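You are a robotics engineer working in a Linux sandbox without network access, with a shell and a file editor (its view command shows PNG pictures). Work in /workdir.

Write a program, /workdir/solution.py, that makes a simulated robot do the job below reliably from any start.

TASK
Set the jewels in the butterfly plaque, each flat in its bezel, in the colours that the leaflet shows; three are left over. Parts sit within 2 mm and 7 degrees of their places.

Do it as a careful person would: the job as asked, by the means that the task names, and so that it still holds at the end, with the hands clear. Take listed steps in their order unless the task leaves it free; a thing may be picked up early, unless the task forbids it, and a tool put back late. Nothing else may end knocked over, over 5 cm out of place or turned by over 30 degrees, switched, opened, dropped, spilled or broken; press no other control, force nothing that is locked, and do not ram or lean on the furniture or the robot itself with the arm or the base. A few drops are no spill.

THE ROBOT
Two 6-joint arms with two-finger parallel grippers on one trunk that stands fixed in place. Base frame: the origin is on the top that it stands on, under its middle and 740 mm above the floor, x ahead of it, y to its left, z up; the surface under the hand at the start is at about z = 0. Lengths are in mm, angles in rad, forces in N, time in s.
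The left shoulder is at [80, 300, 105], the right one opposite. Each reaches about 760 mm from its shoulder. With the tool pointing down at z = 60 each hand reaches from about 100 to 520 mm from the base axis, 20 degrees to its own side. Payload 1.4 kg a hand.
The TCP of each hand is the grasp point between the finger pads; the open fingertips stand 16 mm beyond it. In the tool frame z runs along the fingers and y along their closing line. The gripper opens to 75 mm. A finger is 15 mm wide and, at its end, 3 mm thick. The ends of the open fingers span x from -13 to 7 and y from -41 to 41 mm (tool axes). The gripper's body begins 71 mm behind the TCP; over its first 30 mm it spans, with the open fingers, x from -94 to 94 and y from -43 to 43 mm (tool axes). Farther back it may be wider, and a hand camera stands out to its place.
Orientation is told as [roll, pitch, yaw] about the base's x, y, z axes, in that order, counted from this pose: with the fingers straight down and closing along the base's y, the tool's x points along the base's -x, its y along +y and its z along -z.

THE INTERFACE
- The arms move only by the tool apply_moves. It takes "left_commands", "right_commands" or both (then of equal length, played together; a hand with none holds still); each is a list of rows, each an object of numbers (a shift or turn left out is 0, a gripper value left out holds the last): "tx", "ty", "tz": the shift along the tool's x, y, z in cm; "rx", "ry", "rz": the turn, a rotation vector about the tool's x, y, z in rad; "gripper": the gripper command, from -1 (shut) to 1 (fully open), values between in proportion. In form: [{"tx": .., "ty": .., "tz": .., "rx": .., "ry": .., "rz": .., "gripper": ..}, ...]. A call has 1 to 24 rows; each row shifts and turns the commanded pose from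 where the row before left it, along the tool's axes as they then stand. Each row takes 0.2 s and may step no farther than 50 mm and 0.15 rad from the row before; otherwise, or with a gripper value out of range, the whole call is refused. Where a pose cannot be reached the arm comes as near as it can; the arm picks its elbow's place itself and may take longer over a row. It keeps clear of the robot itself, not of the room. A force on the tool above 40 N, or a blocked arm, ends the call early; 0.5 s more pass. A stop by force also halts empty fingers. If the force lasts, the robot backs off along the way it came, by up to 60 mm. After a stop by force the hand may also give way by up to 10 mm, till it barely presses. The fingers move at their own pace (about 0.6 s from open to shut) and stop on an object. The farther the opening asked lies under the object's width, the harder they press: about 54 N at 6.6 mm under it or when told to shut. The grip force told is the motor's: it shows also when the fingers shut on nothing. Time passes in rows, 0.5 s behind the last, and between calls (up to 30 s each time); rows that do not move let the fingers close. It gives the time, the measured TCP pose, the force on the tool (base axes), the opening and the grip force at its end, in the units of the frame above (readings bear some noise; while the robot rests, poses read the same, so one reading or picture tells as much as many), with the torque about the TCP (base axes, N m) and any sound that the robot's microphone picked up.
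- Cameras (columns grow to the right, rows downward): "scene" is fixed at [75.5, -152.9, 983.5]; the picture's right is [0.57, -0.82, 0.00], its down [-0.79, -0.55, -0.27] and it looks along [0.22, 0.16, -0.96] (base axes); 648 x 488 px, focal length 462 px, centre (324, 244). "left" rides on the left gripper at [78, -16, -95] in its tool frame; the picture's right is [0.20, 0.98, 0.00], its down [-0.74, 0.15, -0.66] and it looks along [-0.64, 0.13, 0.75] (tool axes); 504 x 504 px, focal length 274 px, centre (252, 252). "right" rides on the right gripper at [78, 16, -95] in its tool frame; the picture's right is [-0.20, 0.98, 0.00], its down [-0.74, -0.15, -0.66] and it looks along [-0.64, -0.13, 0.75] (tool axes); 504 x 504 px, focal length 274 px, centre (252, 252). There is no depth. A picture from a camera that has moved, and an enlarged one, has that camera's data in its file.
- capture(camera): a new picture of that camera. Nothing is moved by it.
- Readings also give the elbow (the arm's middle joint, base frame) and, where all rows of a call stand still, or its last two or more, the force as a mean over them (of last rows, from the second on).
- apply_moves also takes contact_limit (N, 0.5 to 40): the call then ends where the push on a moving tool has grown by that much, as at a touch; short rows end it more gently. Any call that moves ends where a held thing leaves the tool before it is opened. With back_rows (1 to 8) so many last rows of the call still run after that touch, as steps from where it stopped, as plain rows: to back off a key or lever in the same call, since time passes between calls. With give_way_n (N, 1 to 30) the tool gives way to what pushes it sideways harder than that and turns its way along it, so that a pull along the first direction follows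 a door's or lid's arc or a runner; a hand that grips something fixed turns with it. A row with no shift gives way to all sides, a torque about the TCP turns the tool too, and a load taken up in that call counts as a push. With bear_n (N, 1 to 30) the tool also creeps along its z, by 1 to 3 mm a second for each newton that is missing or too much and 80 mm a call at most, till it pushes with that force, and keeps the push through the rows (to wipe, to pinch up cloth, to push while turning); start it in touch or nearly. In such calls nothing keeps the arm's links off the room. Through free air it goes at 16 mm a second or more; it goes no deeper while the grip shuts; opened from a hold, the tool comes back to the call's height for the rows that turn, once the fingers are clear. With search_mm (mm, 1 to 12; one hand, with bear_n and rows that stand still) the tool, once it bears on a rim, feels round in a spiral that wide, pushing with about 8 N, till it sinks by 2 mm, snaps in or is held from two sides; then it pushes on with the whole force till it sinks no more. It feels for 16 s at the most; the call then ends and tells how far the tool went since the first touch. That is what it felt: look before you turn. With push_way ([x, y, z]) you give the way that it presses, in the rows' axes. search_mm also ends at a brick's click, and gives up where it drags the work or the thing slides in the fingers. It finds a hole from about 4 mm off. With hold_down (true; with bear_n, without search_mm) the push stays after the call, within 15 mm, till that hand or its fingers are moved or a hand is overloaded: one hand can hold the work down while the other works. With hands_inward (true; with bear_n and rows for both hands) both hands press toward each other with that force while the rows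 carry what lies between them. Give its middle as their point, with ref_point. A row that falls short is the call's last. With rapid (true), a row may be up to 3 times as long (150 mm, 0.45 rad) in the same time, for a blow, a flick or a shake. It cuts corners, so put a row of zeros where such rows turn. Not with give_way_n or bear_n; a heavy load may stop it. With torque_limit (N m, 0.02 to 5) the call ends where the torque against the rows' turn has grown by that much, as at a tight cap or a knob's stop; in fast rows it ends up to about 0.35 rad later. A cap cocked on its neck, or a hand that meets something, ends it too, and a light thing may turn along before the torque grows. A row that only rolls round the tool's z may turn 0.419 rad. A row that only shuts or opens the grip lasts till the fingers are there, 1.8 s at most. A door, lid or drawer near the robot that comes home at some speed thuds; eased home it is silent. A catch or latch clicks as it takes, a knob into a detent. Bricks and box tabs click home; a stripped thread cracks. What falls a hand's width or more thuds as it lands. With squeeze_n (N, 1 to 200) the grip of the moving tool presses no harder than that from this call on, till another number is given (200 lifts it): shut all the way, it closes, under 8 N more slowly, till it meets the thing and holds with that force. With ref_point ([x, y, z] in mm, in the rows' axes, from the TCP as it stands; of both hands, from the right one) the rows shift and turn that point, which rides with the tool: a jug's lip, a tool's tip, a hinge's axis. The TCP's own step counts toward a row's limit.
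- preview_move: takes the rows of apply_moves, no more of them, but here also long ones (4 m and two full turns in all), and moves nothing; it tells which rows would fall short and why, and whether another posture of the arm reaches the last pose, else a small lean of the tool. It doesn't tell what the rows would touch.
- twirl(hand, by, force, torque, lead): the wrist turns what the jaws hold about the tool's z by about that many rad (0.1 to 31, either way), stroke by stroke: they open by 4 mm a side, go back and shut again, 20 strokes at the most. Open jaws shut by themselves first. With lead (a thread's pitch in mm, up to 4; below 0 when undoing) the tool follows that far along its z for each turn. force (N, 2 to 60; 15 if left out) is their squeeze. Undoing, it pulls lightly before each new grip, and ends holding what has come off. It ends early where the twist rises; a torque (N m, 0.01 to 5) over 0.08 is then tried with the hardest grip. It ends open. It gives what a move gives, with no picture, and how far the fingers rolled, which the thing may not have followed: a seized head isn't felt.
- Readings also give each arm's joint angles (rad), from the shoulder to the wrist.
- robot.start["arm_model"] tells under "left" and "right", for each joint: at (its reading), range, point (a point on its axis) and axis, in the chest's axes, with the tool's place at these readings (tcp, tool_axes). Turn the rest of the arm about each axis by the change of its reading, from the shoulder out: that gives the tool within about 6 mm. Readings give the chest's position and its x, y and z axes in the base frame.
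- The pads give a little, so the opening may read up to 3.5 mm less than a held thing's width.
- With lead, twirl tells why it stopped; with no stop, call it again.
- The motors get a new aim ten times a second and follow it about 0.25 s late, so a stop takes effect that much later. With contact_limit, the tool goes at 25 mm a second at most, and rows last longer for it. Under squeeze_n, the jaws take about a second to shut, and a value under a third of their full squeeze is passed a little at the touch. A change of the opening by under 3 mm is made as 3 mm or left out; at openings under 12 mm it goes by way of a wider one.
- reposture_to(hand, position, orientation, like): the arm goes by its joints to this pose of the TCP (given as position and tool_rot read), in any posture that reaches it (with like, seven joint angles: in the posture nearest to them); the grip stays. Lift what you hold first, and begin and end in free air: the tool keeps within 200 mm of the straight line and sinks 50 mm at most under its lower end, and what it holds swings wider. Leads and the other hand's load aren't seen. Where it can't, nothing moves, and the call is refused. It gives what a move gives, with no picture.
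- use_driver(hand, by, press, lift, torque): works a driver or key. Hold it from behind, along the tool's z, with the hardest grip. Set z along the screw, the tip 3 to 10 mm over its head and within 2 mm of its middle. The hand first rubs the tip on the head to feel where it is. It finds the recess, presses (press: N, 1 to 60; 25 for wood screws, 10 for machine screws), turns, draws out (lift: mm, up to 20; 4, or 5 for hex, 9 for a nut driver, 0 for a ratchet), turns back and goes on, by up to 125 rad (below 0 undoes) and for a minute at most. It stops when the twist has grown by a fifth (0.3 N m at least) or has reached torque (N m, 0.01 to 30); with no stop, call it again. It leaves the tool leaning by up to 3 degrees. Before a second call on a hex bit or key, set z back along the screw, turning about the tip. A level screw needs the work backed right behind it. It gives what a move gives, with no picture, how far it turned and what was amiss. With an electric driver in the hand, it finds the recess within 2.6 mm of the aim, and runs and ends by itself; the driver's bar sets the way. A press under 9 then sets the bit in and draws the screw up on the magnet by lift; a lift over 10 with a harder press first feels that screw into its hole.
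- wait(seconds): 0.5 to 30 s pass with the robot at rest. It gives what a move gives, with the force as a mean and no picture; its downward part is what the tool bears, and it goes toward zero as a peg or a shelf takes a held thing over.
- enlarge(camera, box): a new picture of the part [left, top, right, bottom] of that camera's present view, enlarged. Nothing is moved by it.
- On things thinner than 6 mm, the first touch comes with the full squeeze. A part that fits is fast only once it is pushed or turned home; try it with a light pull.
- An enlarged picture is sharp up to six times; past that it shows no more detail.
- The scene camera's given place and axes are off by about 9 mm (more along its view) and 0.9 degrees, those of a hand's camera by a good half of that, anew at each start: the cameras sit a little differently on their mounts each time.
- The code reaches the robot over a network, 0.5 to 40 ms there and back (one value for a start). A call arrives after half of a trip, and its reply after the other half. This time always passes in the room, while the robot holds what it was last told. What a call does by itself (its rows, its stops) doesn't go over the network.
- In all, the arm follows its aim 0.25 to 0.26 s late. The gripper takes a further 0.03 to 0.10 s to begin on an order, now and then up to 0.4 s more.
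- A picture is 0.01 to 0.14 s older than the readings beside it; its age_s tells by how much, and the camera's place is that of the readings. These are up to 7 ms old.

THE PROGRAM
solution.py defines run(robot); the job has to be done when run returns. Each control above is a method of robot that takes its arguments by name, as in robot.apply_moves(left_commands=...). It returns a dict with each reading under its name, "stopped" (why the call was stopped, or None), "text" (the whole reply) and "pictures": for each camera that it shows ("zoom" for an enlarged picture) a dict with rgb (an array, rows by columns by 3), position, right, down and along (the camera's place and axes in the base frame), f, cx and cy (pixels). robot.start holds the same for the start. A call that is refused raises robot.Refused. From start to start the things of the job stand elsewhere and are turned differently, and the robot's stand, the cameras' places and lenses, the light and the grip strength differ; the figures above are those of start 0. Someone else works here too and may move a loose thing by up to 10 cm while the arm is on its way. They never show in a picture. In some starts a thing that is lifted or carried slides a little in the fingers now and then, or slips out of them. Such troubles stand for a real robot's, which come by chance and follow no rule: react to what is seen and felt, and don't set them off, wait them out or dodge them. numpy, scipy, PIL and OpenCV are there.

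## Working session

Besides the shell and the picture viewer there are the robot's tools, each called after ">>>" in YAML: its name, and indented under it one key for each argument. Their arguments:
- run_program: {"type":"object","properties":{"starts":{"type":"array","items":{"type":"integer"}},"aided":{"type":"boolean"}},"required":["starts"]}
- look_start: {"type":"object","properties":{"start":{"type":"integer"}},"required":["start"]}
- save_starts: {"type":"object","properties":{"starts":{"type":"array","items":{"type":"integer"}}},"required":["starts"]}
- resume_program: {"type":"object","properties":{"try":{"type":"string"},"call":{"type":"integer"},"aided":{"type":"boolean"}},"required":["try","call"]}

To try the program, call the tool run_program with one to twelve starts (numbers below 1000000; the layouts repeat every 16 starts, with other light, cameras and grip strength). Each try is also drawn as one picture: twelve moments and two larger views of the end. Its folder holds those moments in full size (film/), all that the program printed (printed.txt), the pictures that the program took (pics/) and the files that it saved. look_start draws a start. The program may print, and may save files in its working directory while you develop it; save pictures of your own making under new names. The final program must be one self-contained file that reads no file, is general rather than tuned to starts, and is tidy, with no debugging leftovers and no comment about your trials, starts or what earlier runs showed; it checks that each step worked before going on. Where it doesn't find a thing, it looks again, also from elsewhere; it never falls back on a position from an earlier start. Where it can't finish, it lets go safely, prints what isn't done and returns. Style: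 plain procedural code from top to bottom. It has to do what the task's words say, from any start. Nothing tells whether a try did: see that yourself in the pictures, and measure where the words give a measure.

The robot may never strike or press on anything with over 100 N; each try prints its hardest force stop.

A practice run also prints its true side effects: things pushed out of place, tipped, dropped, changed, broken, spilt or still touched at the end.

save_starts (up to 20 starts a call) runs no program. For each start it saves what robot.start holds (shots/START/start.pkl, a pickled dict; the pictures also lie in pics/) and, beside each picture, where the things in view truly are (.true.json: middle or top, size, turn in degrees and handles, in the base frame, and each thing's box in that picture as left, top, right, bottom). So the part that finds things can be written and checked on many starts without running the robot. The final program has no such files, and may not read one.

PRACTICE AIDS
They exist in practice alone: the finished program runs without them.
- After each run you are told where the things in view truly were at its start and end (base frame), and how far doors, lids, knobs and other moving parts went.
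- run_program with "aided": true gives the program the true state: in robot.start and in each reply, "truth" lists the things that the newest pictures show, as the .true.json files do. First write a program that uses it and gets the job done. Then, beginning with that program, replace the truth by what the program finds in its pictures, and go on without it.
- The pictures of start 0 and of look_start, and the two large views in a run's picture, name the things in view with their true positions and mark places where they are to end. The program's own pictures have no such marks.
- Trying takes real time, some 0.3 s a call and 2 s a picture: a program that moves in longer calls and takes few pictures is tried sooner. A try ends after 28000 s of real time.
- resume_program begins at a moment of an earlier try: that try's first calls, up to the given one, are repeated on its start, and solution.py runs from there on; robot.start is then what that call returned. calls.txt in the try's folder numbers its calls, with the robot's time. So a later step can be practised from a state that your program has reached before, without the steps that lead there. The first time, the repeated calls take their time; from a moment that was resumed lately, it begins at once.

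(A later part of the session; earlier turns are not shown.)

>>> run_program:
  starts: [21,22,23,24,25,26,27,28,29,30,31,32]

```text
start 21: the program ran to its end; ended at 617 s after 559 calls; force stops 0; side effects: none; picture: runs/012_start21/film.png
truly, at the start (base frame, mm): butterfly plaque middle [255.0, -28.0, 12.0], turned 2.0 degrees; yellow round jewel middle [345.0, 221.0, 12.0], turned 8.0 degrees; red oblong jewel middle [193.0, -229.0, 12.0], turned -2.0 degrees; blue marquise jewel middle [255.0, -300.0, 12.0], turned 8.0 degrees; purple teardrop jewel middle [191.0, -297.0, 12.0], turned -19.0 degrees; pink round jewel middle [282.0, 202.0, 12.0], turned -8.0 degrees; teal hexagon jewel middle [259.0, -233.0, 12.0], turned 17.0 degrees; green oval jewel middle [325.0, 286.0, 12.0], turned 29.0 degrees; orange square jewel middle [262.0, 267.0, 12.0], turned 18.0 degrees; purple teardrop jewel middle [392.0, -239.0, 12.0], turned 19.0 degrees; pink round jewel middle [199.0, 247.0, 12.0], turned 21.0 degrees; teal hexagon jewel middle [387.0, -308.0, 12.0], turned 31.0 degrees; green oval jewel middle [408.0, 240.0, 12.0], turned -4.0 degrees; orange square jewel middle [325.0, -236.0, 12.0], turned 1.0 degrees; blue round jewel middle [388.0, 305.0, 12.0], turned 16.0 degrees; green teardrop jewel middle [323.0, -304.0, 12.0], turned 3.0 degrees
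truly, at the end (base frame, mm): butterfly plaque middle [255.0, -28.0, 12.0], turned 2.0 degrees; yellow round jewel middle [254.0, 19.0, 28.0], turned -43.0 degrees; red oblong jewel middle [255.0, -20.0, 28.0], turned 92.0 degrees; blue marquise jewel middle [256.0, -70.0, 28.0], turned 92.0 degrees; purple teardrop jewel middle [303.0, 3.0, 28.0], turned -146.0 degrees; pink round jewel middle [345.0, 41.0, 28.0], turned 24.0 degrees; teal hexagon jewel middle [155.0, -11.0, 28.0], turned 47.0 degrees; green oval jewel middle [212.0, -61.0, 28.0], turned -138.0 degrees; orange square jewel middle [338.0, -88.0, 28.0], turned -38.0 degrees; purple teardrop jewel middle [206.0, 0.0, 28.0], turned -30.0 degrees; pink round jewel middle [161.0, 35.0, 28.0], turned -89.0 degrees; teal hexagon jewel middle [355.0, -5.0, 28.0], turned -43.0 degrees; green oval jewel middle [300.0, -59.0, 28.0], turned -38.0 degrees; orange square jewel middle [176.0, -92.0, 28.0], turned 42.0 degrees; green teardrop jewel middle [323.0, -304.0, 12.0], turned 3.0 degrees; blue round jewel middle [388.0, 305.0, 12.0], turned 16.0 degrees
320 Setback: the right arm stopped: out of reach
559 calls 559 robot time 617.0 real 790 cpu 55

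start 22: the program ran to its end; ended at 548 s after 512 calls; force stops 0; side effects: none; picture: runs/012_start22/film.png
truly, at the start (base frame, mm): butterfly plaque middle [335.0, 202.0, 12.0], turned -89.0 degrees; yellow round jewel middle [339.0, 445.0, 12.0], turned -9.0 degrees; red oblong jewel middle [180.0, -14.0, 12.0], turned -20.0 degrees; blue marquise jewel middle [219.0, -101.0, 12.0], turned -9.0 degrees; purple teardrop jewel middle [158.0, -79.0, 12.0], turned -36.0 degrees; pink round jewel middle [273.0, 444.0, 12.0], turned -25.0 degrees; teal hexagon jewel middle [242.0, -37.0, 12.0], turned 0.0 degrees; green oval jewel middle [338.0, 513.0, 12.0], turned 12.0 degrees; orange square jewel middle [272.0, 512.0, 12.0], turned 1.0 degrees; purple teardrop jewel middle [368.0, -83.0, 12.0], turned 2.0 degrees; pink round jewel middle [206.0, 512.0, 12.0], turned 4.0 degrees; teal hexagon jewel middle [342.0, -147.0, 12.0], turned 13.0 degrees; green oval jewel middle [405.0, 445.0, 12.0], turned -20.0 degrees; orange square jewel middle [304.0, -60.0, 12.0], turned -17.0 degrees; pink oval jewel middle [207.0, 444.0, 12.0], turned -10.0 degrees; jewel tray middle [306.0, 479.0, 5.0], turned -90.0 degrees
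truly, at the end (base frame, mm): butterfly plaque middle [335.0, 202.0, 12.0], turned -89.0 degrees; yellow round jewel middle [381.0, 203.0, 28.0], turned -44.0 degrees; red oblong jewel middle [343.0, 203.0, 28.0], turned -179.0 degrees; blue marquise jewel middle [293.0, 202.0, 28.0], turned 1.0 degrees; purple teardrop jewel middle [365.0, 155.0, 28.0], turned 123.0 degrees; pink round jewel middle [399.0, 296.0, 28.0], turned -66.0 degrees; teal hexagon jewel middle [353.0, 303.0, 28.0], turned 76.0 degrees; green oval jewel middle [302.0, 246.0, 28.0], turned -49.0 degrees; orange square jewel middle [271.0, 282.0, 28.0], turned -49.0 degrees; purple teardrop jewel middle [363.0, 252.0, 28.0], turned -121.0 degrees; pink round jewel middle [402.0, 112.0, 28.0], turned -112.0 degrees; teal hexagon jewel middle [357.0, 103.0, 28.0], turned 46.0 degrees; green oval jewel middle [304.0, 157.0, 28.0], turned 51.0 degrees; orange square jewel middle [275.0, 120.0, 28.0], turned 51.0 degrees; pink oval jewel middle [207.0, 444.0, 12.0], turned -10.0 degrees; jewel tray middle [306.0, 479.0, 5.0], turned -90.0 degrees
512 calls 512 robot time 547.6 real 718 cpu 51

start 23: the program ran to its end; ended at 579 s after 516 calls; force stops 0; side effects: none; picture: runs/012_start23/film.png
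truly, at the start (base frame, mm): butterfly plaque middle [224.0, -10.0, 12.0], turned 18.0 degrees; yellow round jewel middle [335.0, 297.0, 12.0], turned 20.0 degrees; red oblong jewel middle [184.0, -213.0, 12.0], turned 0.0 degrees; blue marquise jewel middle [249.0, -282.0, 12.0], turned 10.0 degrees; purple teardrop jewel middle [184.0, -281.0, 12.0], turned -17.0 degrees; pink round jewel middle [278.0, 265.0, 12.0], turned 4.0 degrees; teal hexagon jewel middle [250.0, -214.0, 12.0], turned 19.0 degrees; green oval jewel middle [302.0, 356.0, 12.0], turned 41.0 degrees; orange square jewel middle [244.0, 324.0, 12.0], turned 30.0 degrees; purple teardrop jewel middle [384.0, -216.0, 12.0], turned 21.0 degrees; pink round jewel middle [187.0, 292.0, 12.0], turned 33.0 degrees; teal hexagon jewel middle [381.0, -285.0, 12.0], turned 32.0 degrees; green oval jewel middle [393.0, 329.0, 12.0], turned 8.0 degrees; orange square jewel middle [316.0, -216.0, 12.0], turned 3.0 degrees; green teardrop jewel middle [316.0, -283.0, 12.0], turned 5.0 degrees; blue round jewel middle [360.0, 388.0, 12.0], turned 28.0 degrees
truly, at the end (base frame, mm): butterfly plaque middle [224.0, -10.0, 12.0], turned 18.0 degrees; yellow round jewel middle [209.0, 34.0, 28.0], turned -50.0 degrees; red oblong jewel middle [221.0, -3.0, 28.0], turned 108.0 degrees; blue marquise jewel middle [236.0, -50.0, 28.0], turned 108.0 degrees; purple teardrop jewel middle [260.0, 33.0, 28.0], turned -130.0 degrees; pink round jewel middle [115.0, 24.0, 28.0], turned -72.0 degrees; teal hexagon jewel middle [122.0, -22.0, 28.0], turned 123.0 degrees; green oval jewel middle [191.0, -54.0, 28.0], turned -122.0 degrees; orange square jewel middle [319.0, -44.0, 28.0], turned -112.0 degrees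; purple teardrop jewel middle [169.0, 2.0, 28.0], turned -14.0 degrees; pink round jewel middle [290.0, 81.0, 28.0], turned -72.0 degrees; teal hexagon jewel middle [312.0, 40.0, 28.0], turned -147.0 degrees; green oval jewel middle [276.0, -27.0, 28.0], turned -22.0 degrees; orange square jewel middle [166.0, -94.0, 28.0], turned 58.0 degrees; jewel tray middle [290.0, 310.0, 5.0], turned -61.0 degrees; green teardrop jewel middle [316.0, -283.0, 12.0], turned 5.0 degrees
516 calls 516 robot time 578.6 real 759 cpu 60

start 24: the program ran to its end; ended at 511 s after 486 calls; force stops 0; side effects: none; picture: runs/012_start24/film.png
truly, at the start (base frame, mm): butterfly plaque middle [294.0, 226.0, 12.0], turned -10.0 degrees; yellow round jewel middle [290.0, 448.0, 12.0], turned -23.0 degrees; red oblong jewel middle [241.0, 11.0, 12.0], turned -4.0 degrees; blue marquise jewel middle [301.0, -62.0, 12.0], turned 7.0 degrees; purple teardrop jewel middle [237.0, -57.0, 12.0], turned -21.0 degrees; pink round jewel middle [226.0, 464.0, 12.0], turned -39.0 degrees; teal hexagon jewel middle [306.0, 6.0, 12.0], turned 15.0 degrees; green oval jewel middle [307.0, 514.0, 12.0], turned -2.0 degrees; orange square jewel middle [243.0, 530.0, 12.0], turned -13.0 degrees; purple teardrop jewel middle [440.0, -5.0, 12.0], turned 17.0 degrees; pink round jewel middle [179.0, 546.0, 12.0], turned -11.0 degrees; teal hexagon jewel middle [432.0, -73.0, 12.0], turned 29.0 degrees; green oval jewel middle [354.0, 432.0, 12.0], turned -35.0 degrees; orange square jewel middle [372.0, 0.0, 12.0], turned -1.0 degrees; blue round jewel middle [371.0, 498.0, 12.0], turned -15.0 degrees; leaflet middle [630.0, 203.0, 133.0], turned -90.0 degrees
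truly, at the end (base frame, mm): butterfly plaque middle [294.0, 226.0, 12.0], turned -10.0 degrees; yellow round jewel middle [302.0, 271.0, 28.0], turned -10.0 degrees; red oblong jewel middle [296.0, 234.0, 28.0], turned 80.0 degrees; blue marquise jewel middle [287.0, 185.0, 28.0], turned 80.0 degrees; purple teardrop jewel middle [251.0, 264.0, 28.0], turned -42.0 degrees; pink round jewel middle [215.0, 307.0, 28.0], turned -33.0 degrees; teal hexagon jewel middle [199.0, 264.0, 28.0], turned 155.0 degrees; green oval jewel middle [245.0, 202.0, 28.0], turned 30.0 degrees; orange square jewel middle [203.0, 179.0, 28.0], turned -60.0 degrees; purple teardrop jewel middle [347.0, 247.0, 28.0], turned -158.0 degrees; pink round jewel middle [396.0, 275.0, 28.0], turned -78.0 degrees; teal hexagon jewel middle [396.0, 228.0, 28.0], turned 65.0 degrees; green oval jewel middle [332.0, 187.0, 28.0], turned -50.0 degrees; orange square jewel middle [363.0, 151.0, 28.0], turned 40.0 degrees; jewel tray middle [266.0, 489.0, 5.0], turned -104.0 degrees; blue round jewel middle [371.0, 498.0, 12.0], turned -15.0 degrees
350 Setback: the jewel is not where it was
486 calls 486 robot time 510.6 real 696 cpu 53

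start 25: the program ran to its end; ended at 600 s after 549 calls; force stops 0; side effects: none; picture: runs/012_start25/film.png
truly, at the start (base frame, mm): butterfly plaque middle [324.0, -2.0, 12.0], turned -167.0 degrees; yellow round jewel middle [304.0, 221.0, 12.0], turned -25.0 degrees; red oblong jewel middle [195.0, -206.0, 12.0], turned -5.0 degrees; blue marquise jewel middle [253.0, -281.0, 12.0], turned 5.0 degrees; purple teardrop jewel middle [189.0, -274.0, 12.0], turned -22.0 degrees; pink round jewel middle [241.0, 240.0, 12.0], turned -42.0 degrees; teal hexagon jewel middle [260.0, -213.0, 12.0], turned 14.0 degrees; green oval jewel middle [323.0, 287.0, 12.0], turned -4.0 degrees; orange square jewel middle [260.0, 305.0, 12.0], turned -15.0 degrees; purple teardrop jewel middle [393.0, -226.0, 12.0], turned 16.0 degrees; pink round jewel middle [196.0, 324.0, 12.0], turned -13.0 degrees; teal hexagon jewel middle [385.0, -295.0, 12.0], turned 28.0 degrees; green oval jewel middle [367.0, 203.0, 12.0], turned -37.0 degrees; orange square jewel middle [326.0, -220.0, 12.0], turned -2.0 degrees; blue round jewel middle [386.0, 268.0, 12.0], turned -17.0 degrees; green teardrop jewel middle [321.0, -288.0, 12.0], turned 0.0 degrees
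truly, at the end (base frame, mm): butterfly plaque middle [324.0, -2.0, 12.0], turned -167.0 degrees; yellow round jewel middle [335.0, -47.0, 28.0], turned -54.0 degrees; red oblong jewel middle [326.0, -9.0, 28.0], turned 104.0 degrees; blue marquise jewel middle [315.0, 39.0, 28.0], turned 103.0 degrees; purple teardrop jewel middle [284.0, -41.0, 28.0], turned 45.0 degrees; pink round jewel middle [429.0, -45.0, 28.0], turned -99.0 degrees; teal hexagon jewel middle [426.0, 2.0, 28.0], turned 58.0 degrees; green oval jewel middle [360.0, 40.0, 28.0], turned -127.0 degrees; orange square jewel middle [389.0, 77.0, 28.0], turned -37.0 degrees; purple teardrop jewel middle [378.0, -19.0, 28.0], turned 161.0 degrees; pink round jewel middle [250.0, -87.0, 28.0], turned -54.0 degrees; teal hexagon jewel middle [231.0, -44.0, 28.0], turned 28.0 degrees; green oval jewel middle [274.0, 19.0, 28.0], turned -27.0 degrees; orange square jewel middle [232.0, 40.0, 28.0], turned 153.0 degrees; green teardrop jewel middle [321.0, -288.0, 12.0], turned 0.0 degrees; jewel tray middle [282.0, 263.0, 5.0], turned -106.0 degrees
549 calls 549 robot time 600.4 real 799 cpu 61

start 26: the program ran to its end; ended at 565 s after 513 calls; force stops 0; side effects: none; picture: runs/012_start26/film.png
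truly, at the start (base frame, mm): butterfly plaque middle [212.0, 4.0, 12.0], turned 179.0 degrees; yellow round jewel middle [366.0, 224.0, 12.0], turned -5.0 degrees; red oblong jewel middle [274.0, -183.0, 12.0], turned -5.0 degrees; blue marquise jewel middle [332.0, -258.0, 12.0], turned 6.0 degrees; purple teardrop jewel middle [268.0, -252.0, 12.0], turned -22.0 degrees; pink round jewel middle [300.0, 219.0, 12.0], turned -21.0 degrees; teal hexagon jewel middle [339.0, -190.0, 12.0], turned 14.0 degrees; green oval jewel middle [361.0, 292.0, 12.0], turned 16.0 degrees; orange square jewel middle [295.0, 287.0, 12.0], turned 5.0 degrees; purple teardrop jewel middle [472.0, -203.0, 12.0], turned 16.0 degrees; pink round jewel middle [230.0, 282.0, 12.0], turned 8.0 degrees; teal hexagon jewel middle [464.0, -271.0, 12.0], turned 28.0 degrees; green oval jewel middle [432.0, 229.0, 12.0], turned -17.0 degrees; orange square jewel middle [405.0, -197.0, 12.0], turned -2.0 degrees; blue round jewel middle [427.0, 297.0, 12.0], turned 3.0 degrees; green teardrop jewel middle [400.0, -265.0, 12.0], turned 1.0 degrees
truly, at the end (base frame, mm): butterfly plaque middle [212.0, 4.0, 12.0], turned 179.0 degrees; yellow round jewel middle [210.0, -42.0, 28.0], turned -69.0 degrees; red oblong jewel middle [211.0, -5.0, 28.0], turned 89.0 degrees; blue marquise jewel middle [213.0, 46.0, 28.0], turned 89.0 degrees; purple teardrop jewel middle [259.0, -27.0, 28.0], turned 147.0 degrees; pink round jewel middle [118.0, -60.0, 28.0], turned -159.0 degrees; teal hexagon jewel middle [311.0, -19.0, 28.0], turned 44.0 degrees; green oval jewel middle [256.0, 34.0, 28.0], turned 39.0 degrees; orange square jewel middle [294.0, 63.0, 28.0], turned -52.0 degrees; purple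 teardrop jewel middle [163.0, -24.0, 28.0], turned 30.0 degrees; pink round jewel middle [302.0, -65.0, 28.0], turned 21.0 degrees; teal hexagon jewel middle [111.0, -14.0, 28.0], turned 134.0 degrees; green oval jewel middle [168.0, 37.0, 28.0], turned -41.0 degrees; orange square jewel middle [132.0, 67.0, 28.0], turned 139.0 degrees; jewel tray middle [331.0, 256.0, 5.0], turned -86.0 degrees; green teardrop jewel middle [400.0, -265.0, 12.0], turned 1.0 degrees
513 calls 513 robot time 565.0 real 754 cpu 57

start 27: the program ran to its end; ended at 549 s after 515 calls; force stops 0; side effects: none; picture: runs/012_start27/film.png
truly, at the start (base frame, mm): butterfly plaque middle [320.0, 106.0, 12.0], turned -161.0 degrees; yellow round jewel middle [358.0, 371.0, 12.0], turned -26.0 degrees; red oblong jewel middle [180.0, -154.0, 12.0], turned 7.0 degrees; blue marquise jewel middle [253.0, -214.0, 12.0], turned 18.0 degrees; purple teardrop jewel middle [189.0, -222.0, 12.0], turned -9.0 degrees; pink round jewel middle [294.0, 390.0, 12.0], turned -42.0 degrees; teal hexagon jewel middle [245.0, -146.0, 12.0], turned 27.0 degrees; green oval jewel middle [377.0, 436.0, 12.0], turned -5.0 degrees; orange square jewel middle [314.0, 455.0, 12.0], turned -16.0 degrees; purple teardrop jewel middle [378.0, -131.0, 12.0], turned 29.0 degrees; pink round jewel middle [251.0, 474.0, 12.0], turned -13.0 degrees; teal hexagon jewel middle [384.0, -199.0, 12.0], turned 40.0 degrees; green oval jewel middle [421.0, 352.0, 12.0], turned -37.0 degrees; orange square jewel middle [311.0, -139.0, 12.0], turned 10.0 degrees; green teardrop jewel middle [320.0, -206.0, 12.0], turned 13.0 degrees; blue round jewel middle [440.0, 417.0, 12.0], turned -18.0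 degrees
truly, at the end (base frame, mm): butterfly plaque middle [320.0, 106.0, 12.0], turned -161.0 degrees; yellow round jewel middle [335.0, 62.0, 28.0], turned -71.0 degrees; red oblong jewel middle [323.0, 98.0, 28.0], turned 109.0 degrees; blue marquise jewel middle [306.0, 146.0, 28.0], turned 109.0 degrees; purple teardrop jewel middle [374.0, 94.0, 28.0], turned 167.0 degrees; pink round jewel middle [428.0, 73.0, 28.0], turned -4.0 degrees; teal hexagon jewel middle [420.0, 119.0, 28.0], turned 4.0 degrees; green oval jewel middle [352.0, 151.0, 28.0], turned 59.0 degrees; orange square jewel middle [377.0, 190.0, 28.0], turned -122.0 degrees; purple teardrop jewel middle [283.0, 63.0, 28.0], turned 51.0 degrees; pink round jewel middle [254.0, 14.0, 28.0], turned -116.0 degrees; teal hexagon jewel middle [231.0, 55.0, 28.0], turned 34.0 degrees; green oval jewel middle [268.0, 122.0, 28.0], turned -21.0 degrees; orange square jewel middle [223.0, 139.0, 28.0], turned 159.0 degrees; pink oval jewel middle [231.0, 409.0, 12.0], turned -27.0 degrees; jewel tray middle [336.0, 413.0, 5.0], turned -107.0 degrees
515 calls 515 robot time 548.9 real 752 cpu 71

start 28: the program ran to its end; ended at 177 s after 130 calls; force stops 0; side effects: none; picture: runs/012_start28/film.png
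truly, at the start (base frame, mm): butterfly plaque middle [291.0, -73.0, 12.0], turned -11.0 degrees; yellow round jewel middle [372.0, 177.0, 12.0], turned -11.0 degrees; red oblong jewel middle [346.0, -336.0, 12.0], turned 3.0 degrees; blue marquise jewel middle [414.0, -401.0, 12.0], turned 14.0 degrees; purple teardrop jewel middle [350.0, -404.0, 12.0], turned -13.0 degrees; pink round jewel middle [306.0, 179.0, 12.0], turned -27.0 degrees; teal hexagon jewel middle [412.0, -333.0, 12.0], turned 22.0 degrees; green oval jewel middle [374.0, 245.0, 12.0], turned 10.0 degrees; orange square jewel middle [308.0, 247.0, 12.0], turned -1.0 degrees; purple teardrop jewel middle [545.0, -328.0, 12.0], turned 24.0 degrees; pink round jewel middle [242.0, 249.0, 12.0], turned 2.0 degrees; teal hexagon jewel middle [546.0, -396.0, 12.0], turned 36.0 degrees; green oval jewel middle [438.0, 175.0, 12.0], turned -22.0 degrees; orange square jewel middle [478.0, -331.0, 12.0], turned 6.0 degrees; blue round jewel middle [440.0, 243.0, 12.0], turned -3.0 degrees; jewel tray middle [446.0, -366.0, 5.0], turned -88.0 degrees
truly, at the end (base frame, mm): butterfly plaque middle [291.0, -73.0, 12.0], turned -11.0 degrees; red oblong jewel middle [346.0, -336.0, 12.0], turned 3.0 degrees; blue marquise jewel middle [414.0, -401.0, 12.0], turned 14.0 degrees; purple teardrop jewel middle [350.0, -404.0, 12.0], turned -13.0 degrees; pink round jewel middle [306.0, 179.0, 12.0], turned -27.0 degrees; teal hexagon jewel middle [412.0, -333.0, 12.0], turned 22.0 degrees; orange square jewel middle [308.0, 247.0, 12.0], turned -1.0 degrees; purple teardrop jewel middle [545.0, -328.0, 12.0], turned 24.0 degrees; pink round jewel middle [242.0, 249.0, 12.0], turned 2.0 degrees;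 teal hexagon jewel middle [546.0, -396.0, 12.0], turned 36.0 degrees; orange square jewel middle [478.0, -331.0, 12.0], turned 6.0 degrees; jewel tray middle [340.0, 212.0, 5.0], turned -92.0 degrees; pink oval jewel middle [240.0, 181.0, 12.0], turned -12.0 degrees; blue round jewel middle [440.0, 243.0, 12.0], turned -3.0 degrees; jewel tray middle [446.0, -366.0, 5.0], turned -88.0 degrees; green teardrop jewel middle [482.0, -399.0, 12.0], turned 9.0 degrees
130 Not done: the marquise at (0, -42) on the plaque
130 Not done: the oblong at (0, 8) on the plaque
130 Not done: the round at (0, 46) on the plaque
130 Not done: the hexagon at (-100, 20) on the plaque
130 Not done: the hexagon at (100, 20) on the plaque
130 Not done: the round at (-92, 66) on the plaque
130 Not done: the round at (92, 66) on the plaque
130 Not done: the teardrop at (-53, 32) on the plaque
130 Not done: the teardrop at (53, 32) on the plaque
130 Not done: the square at (-81, -62) on the plaque
130 Not done: the square at (81, -62) on the plaque
130 Not done: the oval at (-44, -32) on the plaque
130 Not done: the oval at (44, -32) on the plaque
130 calls 130 robot time 175.6 real 331 cpu 60

start 29: the program ran to its end; ended at 529 s after 495 calls; force stops 0; side effects: none; picture: runs/012_start29/film.png
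truly, at the start (base frame, mm): butterfly plaque middle [352.0, 217.0, 12.0], turned -86.0 degrees; yellow round jewel middle [333.0, 442.0, 12.0], turned -19.0 degrees; red oblong jewel middle [135.0, -74.0, 12.0], turned 20.0 degrees; blue marquise jewel middle [220.0, -116.0, 12.0], turned 31.0 degrees; purple teardrop jewel middle [159.0, -138.0, 12.0], turned 4.0 degrees; pink round jewel middle [268.0, 453.0, 12.0], turned -35.0 degrees; teal hexagon jewel middle [197.0, -52.0, 12.0], turned 40.0 degrees; green oval jewel middle [344.0, 509.0, 12.0], turned 3.0 degrees; orange square jewel middle [279.0, 520.0, 12.0], turned -9.0 degrees; purple teardrop jewel middle [323.0, -7.0, 12.0], turned 42.0 degrees; pink round jewel middle [214.0, 530.0, 12.0], turned -6.0 degrees; teal hexagon jewel middle [344.0, -73.0, 12.0], turned 53.0 degrees; green oval jewel middle [398.0, 431.0, 12.0], turned -30.0 degrees; orange square jewel middle [259.0, -30.0, 12.0], turned 23.0 degrees; pink oval jewel middle [203.0, 463.0, 12.0], turned -20.0 degrees; jewel tray middle [306.0, 481.0, 5.0], turned -99.0 degrees
truly, at the end (base frame, mm): butterfly plaque middle [352.0, 217.0, 12.0], turned -86.0 degrees; yellow round jewel middle [397.0, 220.0, 28.0], turned -41.0 degrees; red oblong jewel middle [359.0, 218.0, 28.0], turned -175.0 degrees; blue marquise jewel middle [310.0, 214.0, 28.0], turned 5.0 degrees; purple teardrop jewel middle [385.0, 171.0, 28.0], turned 126.0 degrees; pink round jewel middle [410.0, 313.0, 28.0], turned -86.0 degrees; teal hexagon jewel middle [363.0, 318.0, 28.0], turned 139.0 degrees; green oval jewel middle [316.0, 258.0, 28.0], turned -46.0 degrees; orange square jewel middle [283.0, 293.0, 28.0], turned -136.0 degrees; purple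 teardrop jewel middle [377.0, 268.0, 28.0], turned -117.0 degrees; pink round jewel middle [424.0, 130.0, 28.0], turned -153.0 degrees; teal hexagon jewel middle [380.0, 119.0, 28.0], turned -11.0 degrees; green oval jewel middle [323.0, 170.0, 28.0], turned 54.0 degrees; orange square jewel middle [296.0, 131.0, 28.0], turned 54.0 degrees; pink oval jewel middle [203.0, 463.0, 12.0], turned -20.0 degrees; jewel tray middle [306.0, 481.0, 5.0], turned -99.0 degrees
495 calls 495 robot time 529.5 real 706 cpu 57

start 30: the program ran to its end; ended at 1291 s after 1100 calls; force stops 0; side effects: bf gem is still touched; picture: runs/012_start30/film.png
truly, at the start (base frame, mm): butterfly plaque middle [250.0, -89.0, 12.0], turned 160.0 degrees; yellow round jewel middle [311.0, 145.0, 12.0], turned 1.0 degrees; red oblong jewel middle [220.0, -343.0, 12.0], turned 3.0 degrees; blue marquise jewel middle [289.0, -408.0, 12.0], turned 14.0 degrees; purple teardrop jewel middle [225.0, -411.0, 12.0], turned -13.0 degrees; pink round jewel middle [246.0, 134.0, 12.0], turned -16.0 degrees; teal hexagon jewel middle [286.0, -340.0, 12.0], turned 23.0 degrees; green oval jewel middle [300.0, 212.0, 12.0], turned 22.0 degrees; orange square jewel middle [235.0, 201.0, 12.0], turned 11.0 degrees; purple teardrop jewel middle [420.0, -334.0, 12.0], turned 25.0 degrees; pink round jewel middle [170.0, 189.0, 12.0], turned 13.0 degrees; teal hexagon jewel middle [421.0, -402.0, 12.0], turned 36.0 degrees; green oval jewel middle [376.0, 156.0, 12.0], turned -11.0 degrees; orange square jewel middle [352.0, -337.0, 12.0], turned 6.0 degrees; blue round jewel middle [365.0, 223.0, 12.0], turned 9.0 degrees; green teardrop jewel middle [357.0, -405.0, 12.0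], turned 9.0 degrees
truly, at the end (base frame, mm): butterfly plaque middle [250.0, -89.0, 12.0], turned 160.0 degrees; yellow round jewel middle [234.0, -132.0, 28.0], turned 70.0 degrees; red oblong jewel middle [248.0, -97.0, 28.0], turned 70.0 degrees; blue marquise jewel middle [265.0, -50.0, 28.0], turned 69.0 degrees; purple teardrop jewel middle [285.0, -134.0, 28.0], turned 128.0 degrees; pink round jewel middle [314.0, -183.0, 28.0], turned -156.0 degrees; teal hexagon jewel middle [337.0, -143.0, 28.0], turned 84.0 degrees; green oval jewel middle [302.0, -74.0, 28.0], turned 20.0 degrees; orange square jewel middle [196.0, -3.0, 28.0], turned -61.0 degrees; purple teardrop jewel middle [195.0, -100.0, 28.0], turned 12.0 degrees; pink round jewel middle [141.0, -119.0, 28.0], turned 24.0 degrees; teal hexagon jewel middle [150.0, -73.0, 28.0], turned 115.0 degrees; green oval jewel middle [220.0, -44.0, 28.0], turned -60.0 degrees; orange square jewel middle [348.0, -59.0, 28.0], turned 20.0 degrees; blue round jewel middle [365.0, 223.0, 12.0], turned 9.0 degrees; jewel tray middle [273.0, 173.0, 5.0], turned -80.0 degrees
que is not where it was
988 Setback: the plaque is not where it was
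1002 Setback: the plaque is not where it was
1020 Setback: the plaque is not where it was
1045 Setback: the plaque is not where it was
1060 Setback: the jewel is not where it was
Traceback (most recent call last):
  File "solution.py", line 1447, in run
    _run(_Robot(robot))
    ~~~~^^^^^^^^^^^^^^^
  File "solution.py", line 1388, in run
    fill(job, index)
    ~~~~^^^^^^^^^^^^
  File "solution.py", line 1433, in g
    r = f(*a, **k)
  File "solution.py", line 1354, in fill
    if index not in empty_bezels(job) or attempt(job, advance, index) is False:
                                         ~~~~~~~^^^^^^^^^^^^^^^^^^^^^
  File "solution.py", line 1338, in attempt
    return step(job, *arguments)
  File "solution.py", line 1309, in advance
    set_in_bezel(job, arm, index, alike)
    ~~~~~~~~~~~~^^^^^^^^^^^^^^^^^^^^^^^^
  File "solution.py", line 1433, in g
    r = f(*a, **k)
  File "solution.py", line 1265, in set_in_bezel
    seat, sunk = sink(job, arm, index, seat)
                 ~~~~^^^^^^^^^^^^^^^^^^^^^^^
  File "solution.py", line 1242, in sink
    seat, aside, top = see_misplacement(job, arm, index, seat, True)
                       ~~~~~~~~~~~~~~~~^^^^^^^^^^^^^^^^^^^^^^^^^^^^^
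  File "solution.py", line 1224, in see_misplacement
    seat = see_seat(job, arm, index, seat, [None, NEAR, FAR])
  File "solution.py", line 1433, in g
    r = f(*a, **k)
  File "solution.py", line 1209, in see_seat
    plaque = see_plaque(job, arm, take_picture(job.robot, arm.side), spreads)
                                  ~~~~~~~~~~~~^^^^^^^^^^^^^^^^^^^^^
  File "solution.py", line 244, in take_picture
    return with_colours(robot.capture(camera=camera)["pictures"][camera], wide)
                        ~~~~~~~~~~~~~^^^^^^^^^^^^^^^
  File "solution.py", line 1421, in call
    if STATE["call"] > STATE.get("cap", 1100): raise RuntimeError("call cap")
                                               ^^^^^^^^^^^^^^^^^^^^^^^^^^^^^^
RuntimeError: call cap
1101  File "solution.py", line 244, in take_picture
    return with_colours(robot.capture(camera=camera)["pictures"][camera], wide)
                        ~~~~~~~~~~~~~^^^^^^^^^^^^^^^
  File "solution.py", line 1421, in call
    if STATE["call"] > STATE.get("cap", 1100): raise RuntimeError("call cap")
                                               ^^^^^^^^^^^^^^^^^^^^^^^^^^^^^^
RuntimeError: call cap

1101 calls 1101 robot time 1290.8 real 1693 cpu 152

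start 31: the program ran to its end; ended at 512 s after 491 calls; force stops 0; side effects: none; picture: runs/012_start31/film.png
truly, at the start (base frame, mm): butterfly plaque middle [277.0, 221.0, 12.0], turned 16.0 degrees; yellow round jewel middle [299.0, 463.0, 12.0], turned -17.0 degrees; red oblong jewel middle [196.0, -52.0, 12.0], turned 17.0 degrees; blue marquise jewel middle [278.0, -100.0, 12.0], turned 27.0 degrees; purple teardrop jewel middle [216.0, -118.0, 12.0], turned 0.0 degrees; pink round jewel middle [233.0, 472.0, 12.0], turned -33.0 degrees; teal hexagon jewel middle [259.0, -34.0, 12.0], turned 36.0 degrees; green oval jewel middle [308.0, 530.0, 12.0], turned 4.0 degrees; orange square jewel middle [242.0, 539.0, 12.0], turned -7.0 degrees; purple teardrop jewel middle [388.0, 3.0, 12.0], turned 38.0 degrees; pink round jewel middle [177.0, 548.0, 12.0], turned -4.0 degrees; teal hexagon jewel middle [405.0, -64.0, 12.0], turned 49.0 degrees; green oval jewel middle [364.0, 454.0, 12.0], turned -29.0 degrees; orange square jewel middle [323.0, -16.0, 12.0], turned 20.0 degrees; pink oval jewel middle [168.0, 481.0, 12.0], turned -18.0 degrees; jewel tray middle [271.0, 501.0, 5.0], turned -98.0 degrees
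truly, at the end (base frame, mm): butterfly plaque middle [277.0, 221.0, 12.0], turned 16.0 degrees; yellow round jewel middle [265.0, 265.0, 28.0], turned -118.0 degrees; red oblong jewel middle [275.0, 229.0, 28.0], turned -74.0 degrees; blue marquise jewel middle [289.0, 182.0, 28.0], turned -73.0 degrees; purple teardrop jewel middle [316.0, 263.0, 28.0], turned -132.0 degrees; pink round jewel middle [171.0, 258.0, 28.0], turned -29.0 degrees; teal hexagon jewel middle [176.0, 212.0, 28.0], turned -58.0 degrees; green oval jewel middle [244.0, 178.0, 28.0], turned -124.0 degrees; orange square jewel middle [217.0, 139.0, 28.0], turned -124.0 degrees; purple teardrop jewel middle [223.0, 236.0, 28.0], turned -16.0 degrees; pink round jewel middle [347.0, 310.0, 28.0], turned -51.0 degrees; teal hexagon jewel middle [368.0, 269.0, 28.0], turned 91.0 degrees; green oval jewel middle [328.0, 203.0, 28.0], turned -24.0 degrees; orange square jewel middle [373.0, 185.0, 28.0], turned -23.0 degrees; jewel tray middle [271.0, 501.0, 5.0], turned -98.0 degrees; blue round jewel middle [373.0, 521.0, 12.0], turned -9.0 degrees
475 Setback: the left arm stopped: out of reach
488 Setback: the left arm stopped: out of reach
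491 calls 491 robot time 511.1 real 679 cpu 49

start 32: the program ran to its end; ended at 1110 s after 993 calls; force stops 0; side effects: none; picture: runs/012_start32/film.png
truly, at the start (base frame, mm): butterfly plaque middle [329.0, 122.0, 12.0], turned -17.0 degrees; yellow round jewel middle [328.0, 346.0, 12.0], turned -22.0 degrees; red oblong jewel middle [195.0, -167.0, 12.0], turned 6.0 degrees; blue marquise jewel middle [267.0, -229.0, 12.0], turned 17.0 degrees; purple teardrop jewel middle [203.0, -235.0, 12.0], turned -10.0 degrees; pink round jewel middle [263.0, 360.0, 12.0], turned -38.0 degrees; teal hexagon jewel middle [261.0, -161.0, 12.0], turned 26.0 degrees; green oval jewel middle [342.0, 413.0, 12.0], turned 0.0 degrees; orange square jewel middle [278.0, 427.0, 12.0], turned -12.0 degrees; purple teardrop jewel middle [394.0, -148.0, 12.0], turned 28.0 degrees; teal hexagon jewel middle [399.0, -216.0, 12.0], turned 39.0 degrees; green oval jewel middle [392.0, 332.0, 12.0], turned -33.0 degrees; orange square jewel middle [327.0, -155.0, 12.0], turned 9.0 degrees; green teardrop jewel middle [335.0, -222.0, 12.0], turned 12.0 degrees; blue round jewel middle [407.0, 398.0, 12.0], turned -14.0 degrees; jewel tray middle [303.0, 386.0, 5.0], turned -102.0 degrees
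truly, at the end (base frame, mm): butterfly plaque middle [329.0, 122.0, 12.0], turned -17.0 degrees; yellow round jewel middle [342.0, 166.0, 28.0], turned -106.0 degrees; red oblong jewel middle [332.0, 130.0, 28.0], turned 73.0 degrees; blue marquise jewel middle [316.0, 81.0, 28.0], turned 74.0 degrees; purple teardrop jewel middle [290.0, 164.0, 28.0], turned -49.0 degrees; pink round jewel middle [260.0, 212.0, 28.0], turned -84.0 degrees; teal hexagon jewel middle [239.0, 170.0, 28.0], turned 28.0 degrees; green oval jewel middle [277.0, 103.0, 28.0], turned 23.0 degrees; orange square jewel middle [233.0, 86.0, 28.0], turned -67.0 degrees; purple teardrop jewel middle [384.0, 136.0, 28.0], turned -165.0 degrees; pink round jewel middle [436.0, 159.0, 28.0], turned -152.0 degrees; teal hexagon jewel middle [431.0, 112.0, 28.0], turned 58.0 degrees; green oval jewel middle [362.0, 78.0, 28.0], turned -57.0 degrees; orange square jewel middle [326.0, -157.0, 12.0], turned 30.0 degrees; green teardrop jewel middle [335.0, -222.0, 12.0], turned 12.0 degrees; pink oval jewel middle [199.0, 375.0, 12.0], turned -23.0 degrees
329 Setback: the jewel is not where it was
993 Not done: the square at (81, -62) on the plaque
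993 calls 993 robot time 1110.0 real 1308 cpu 91
```

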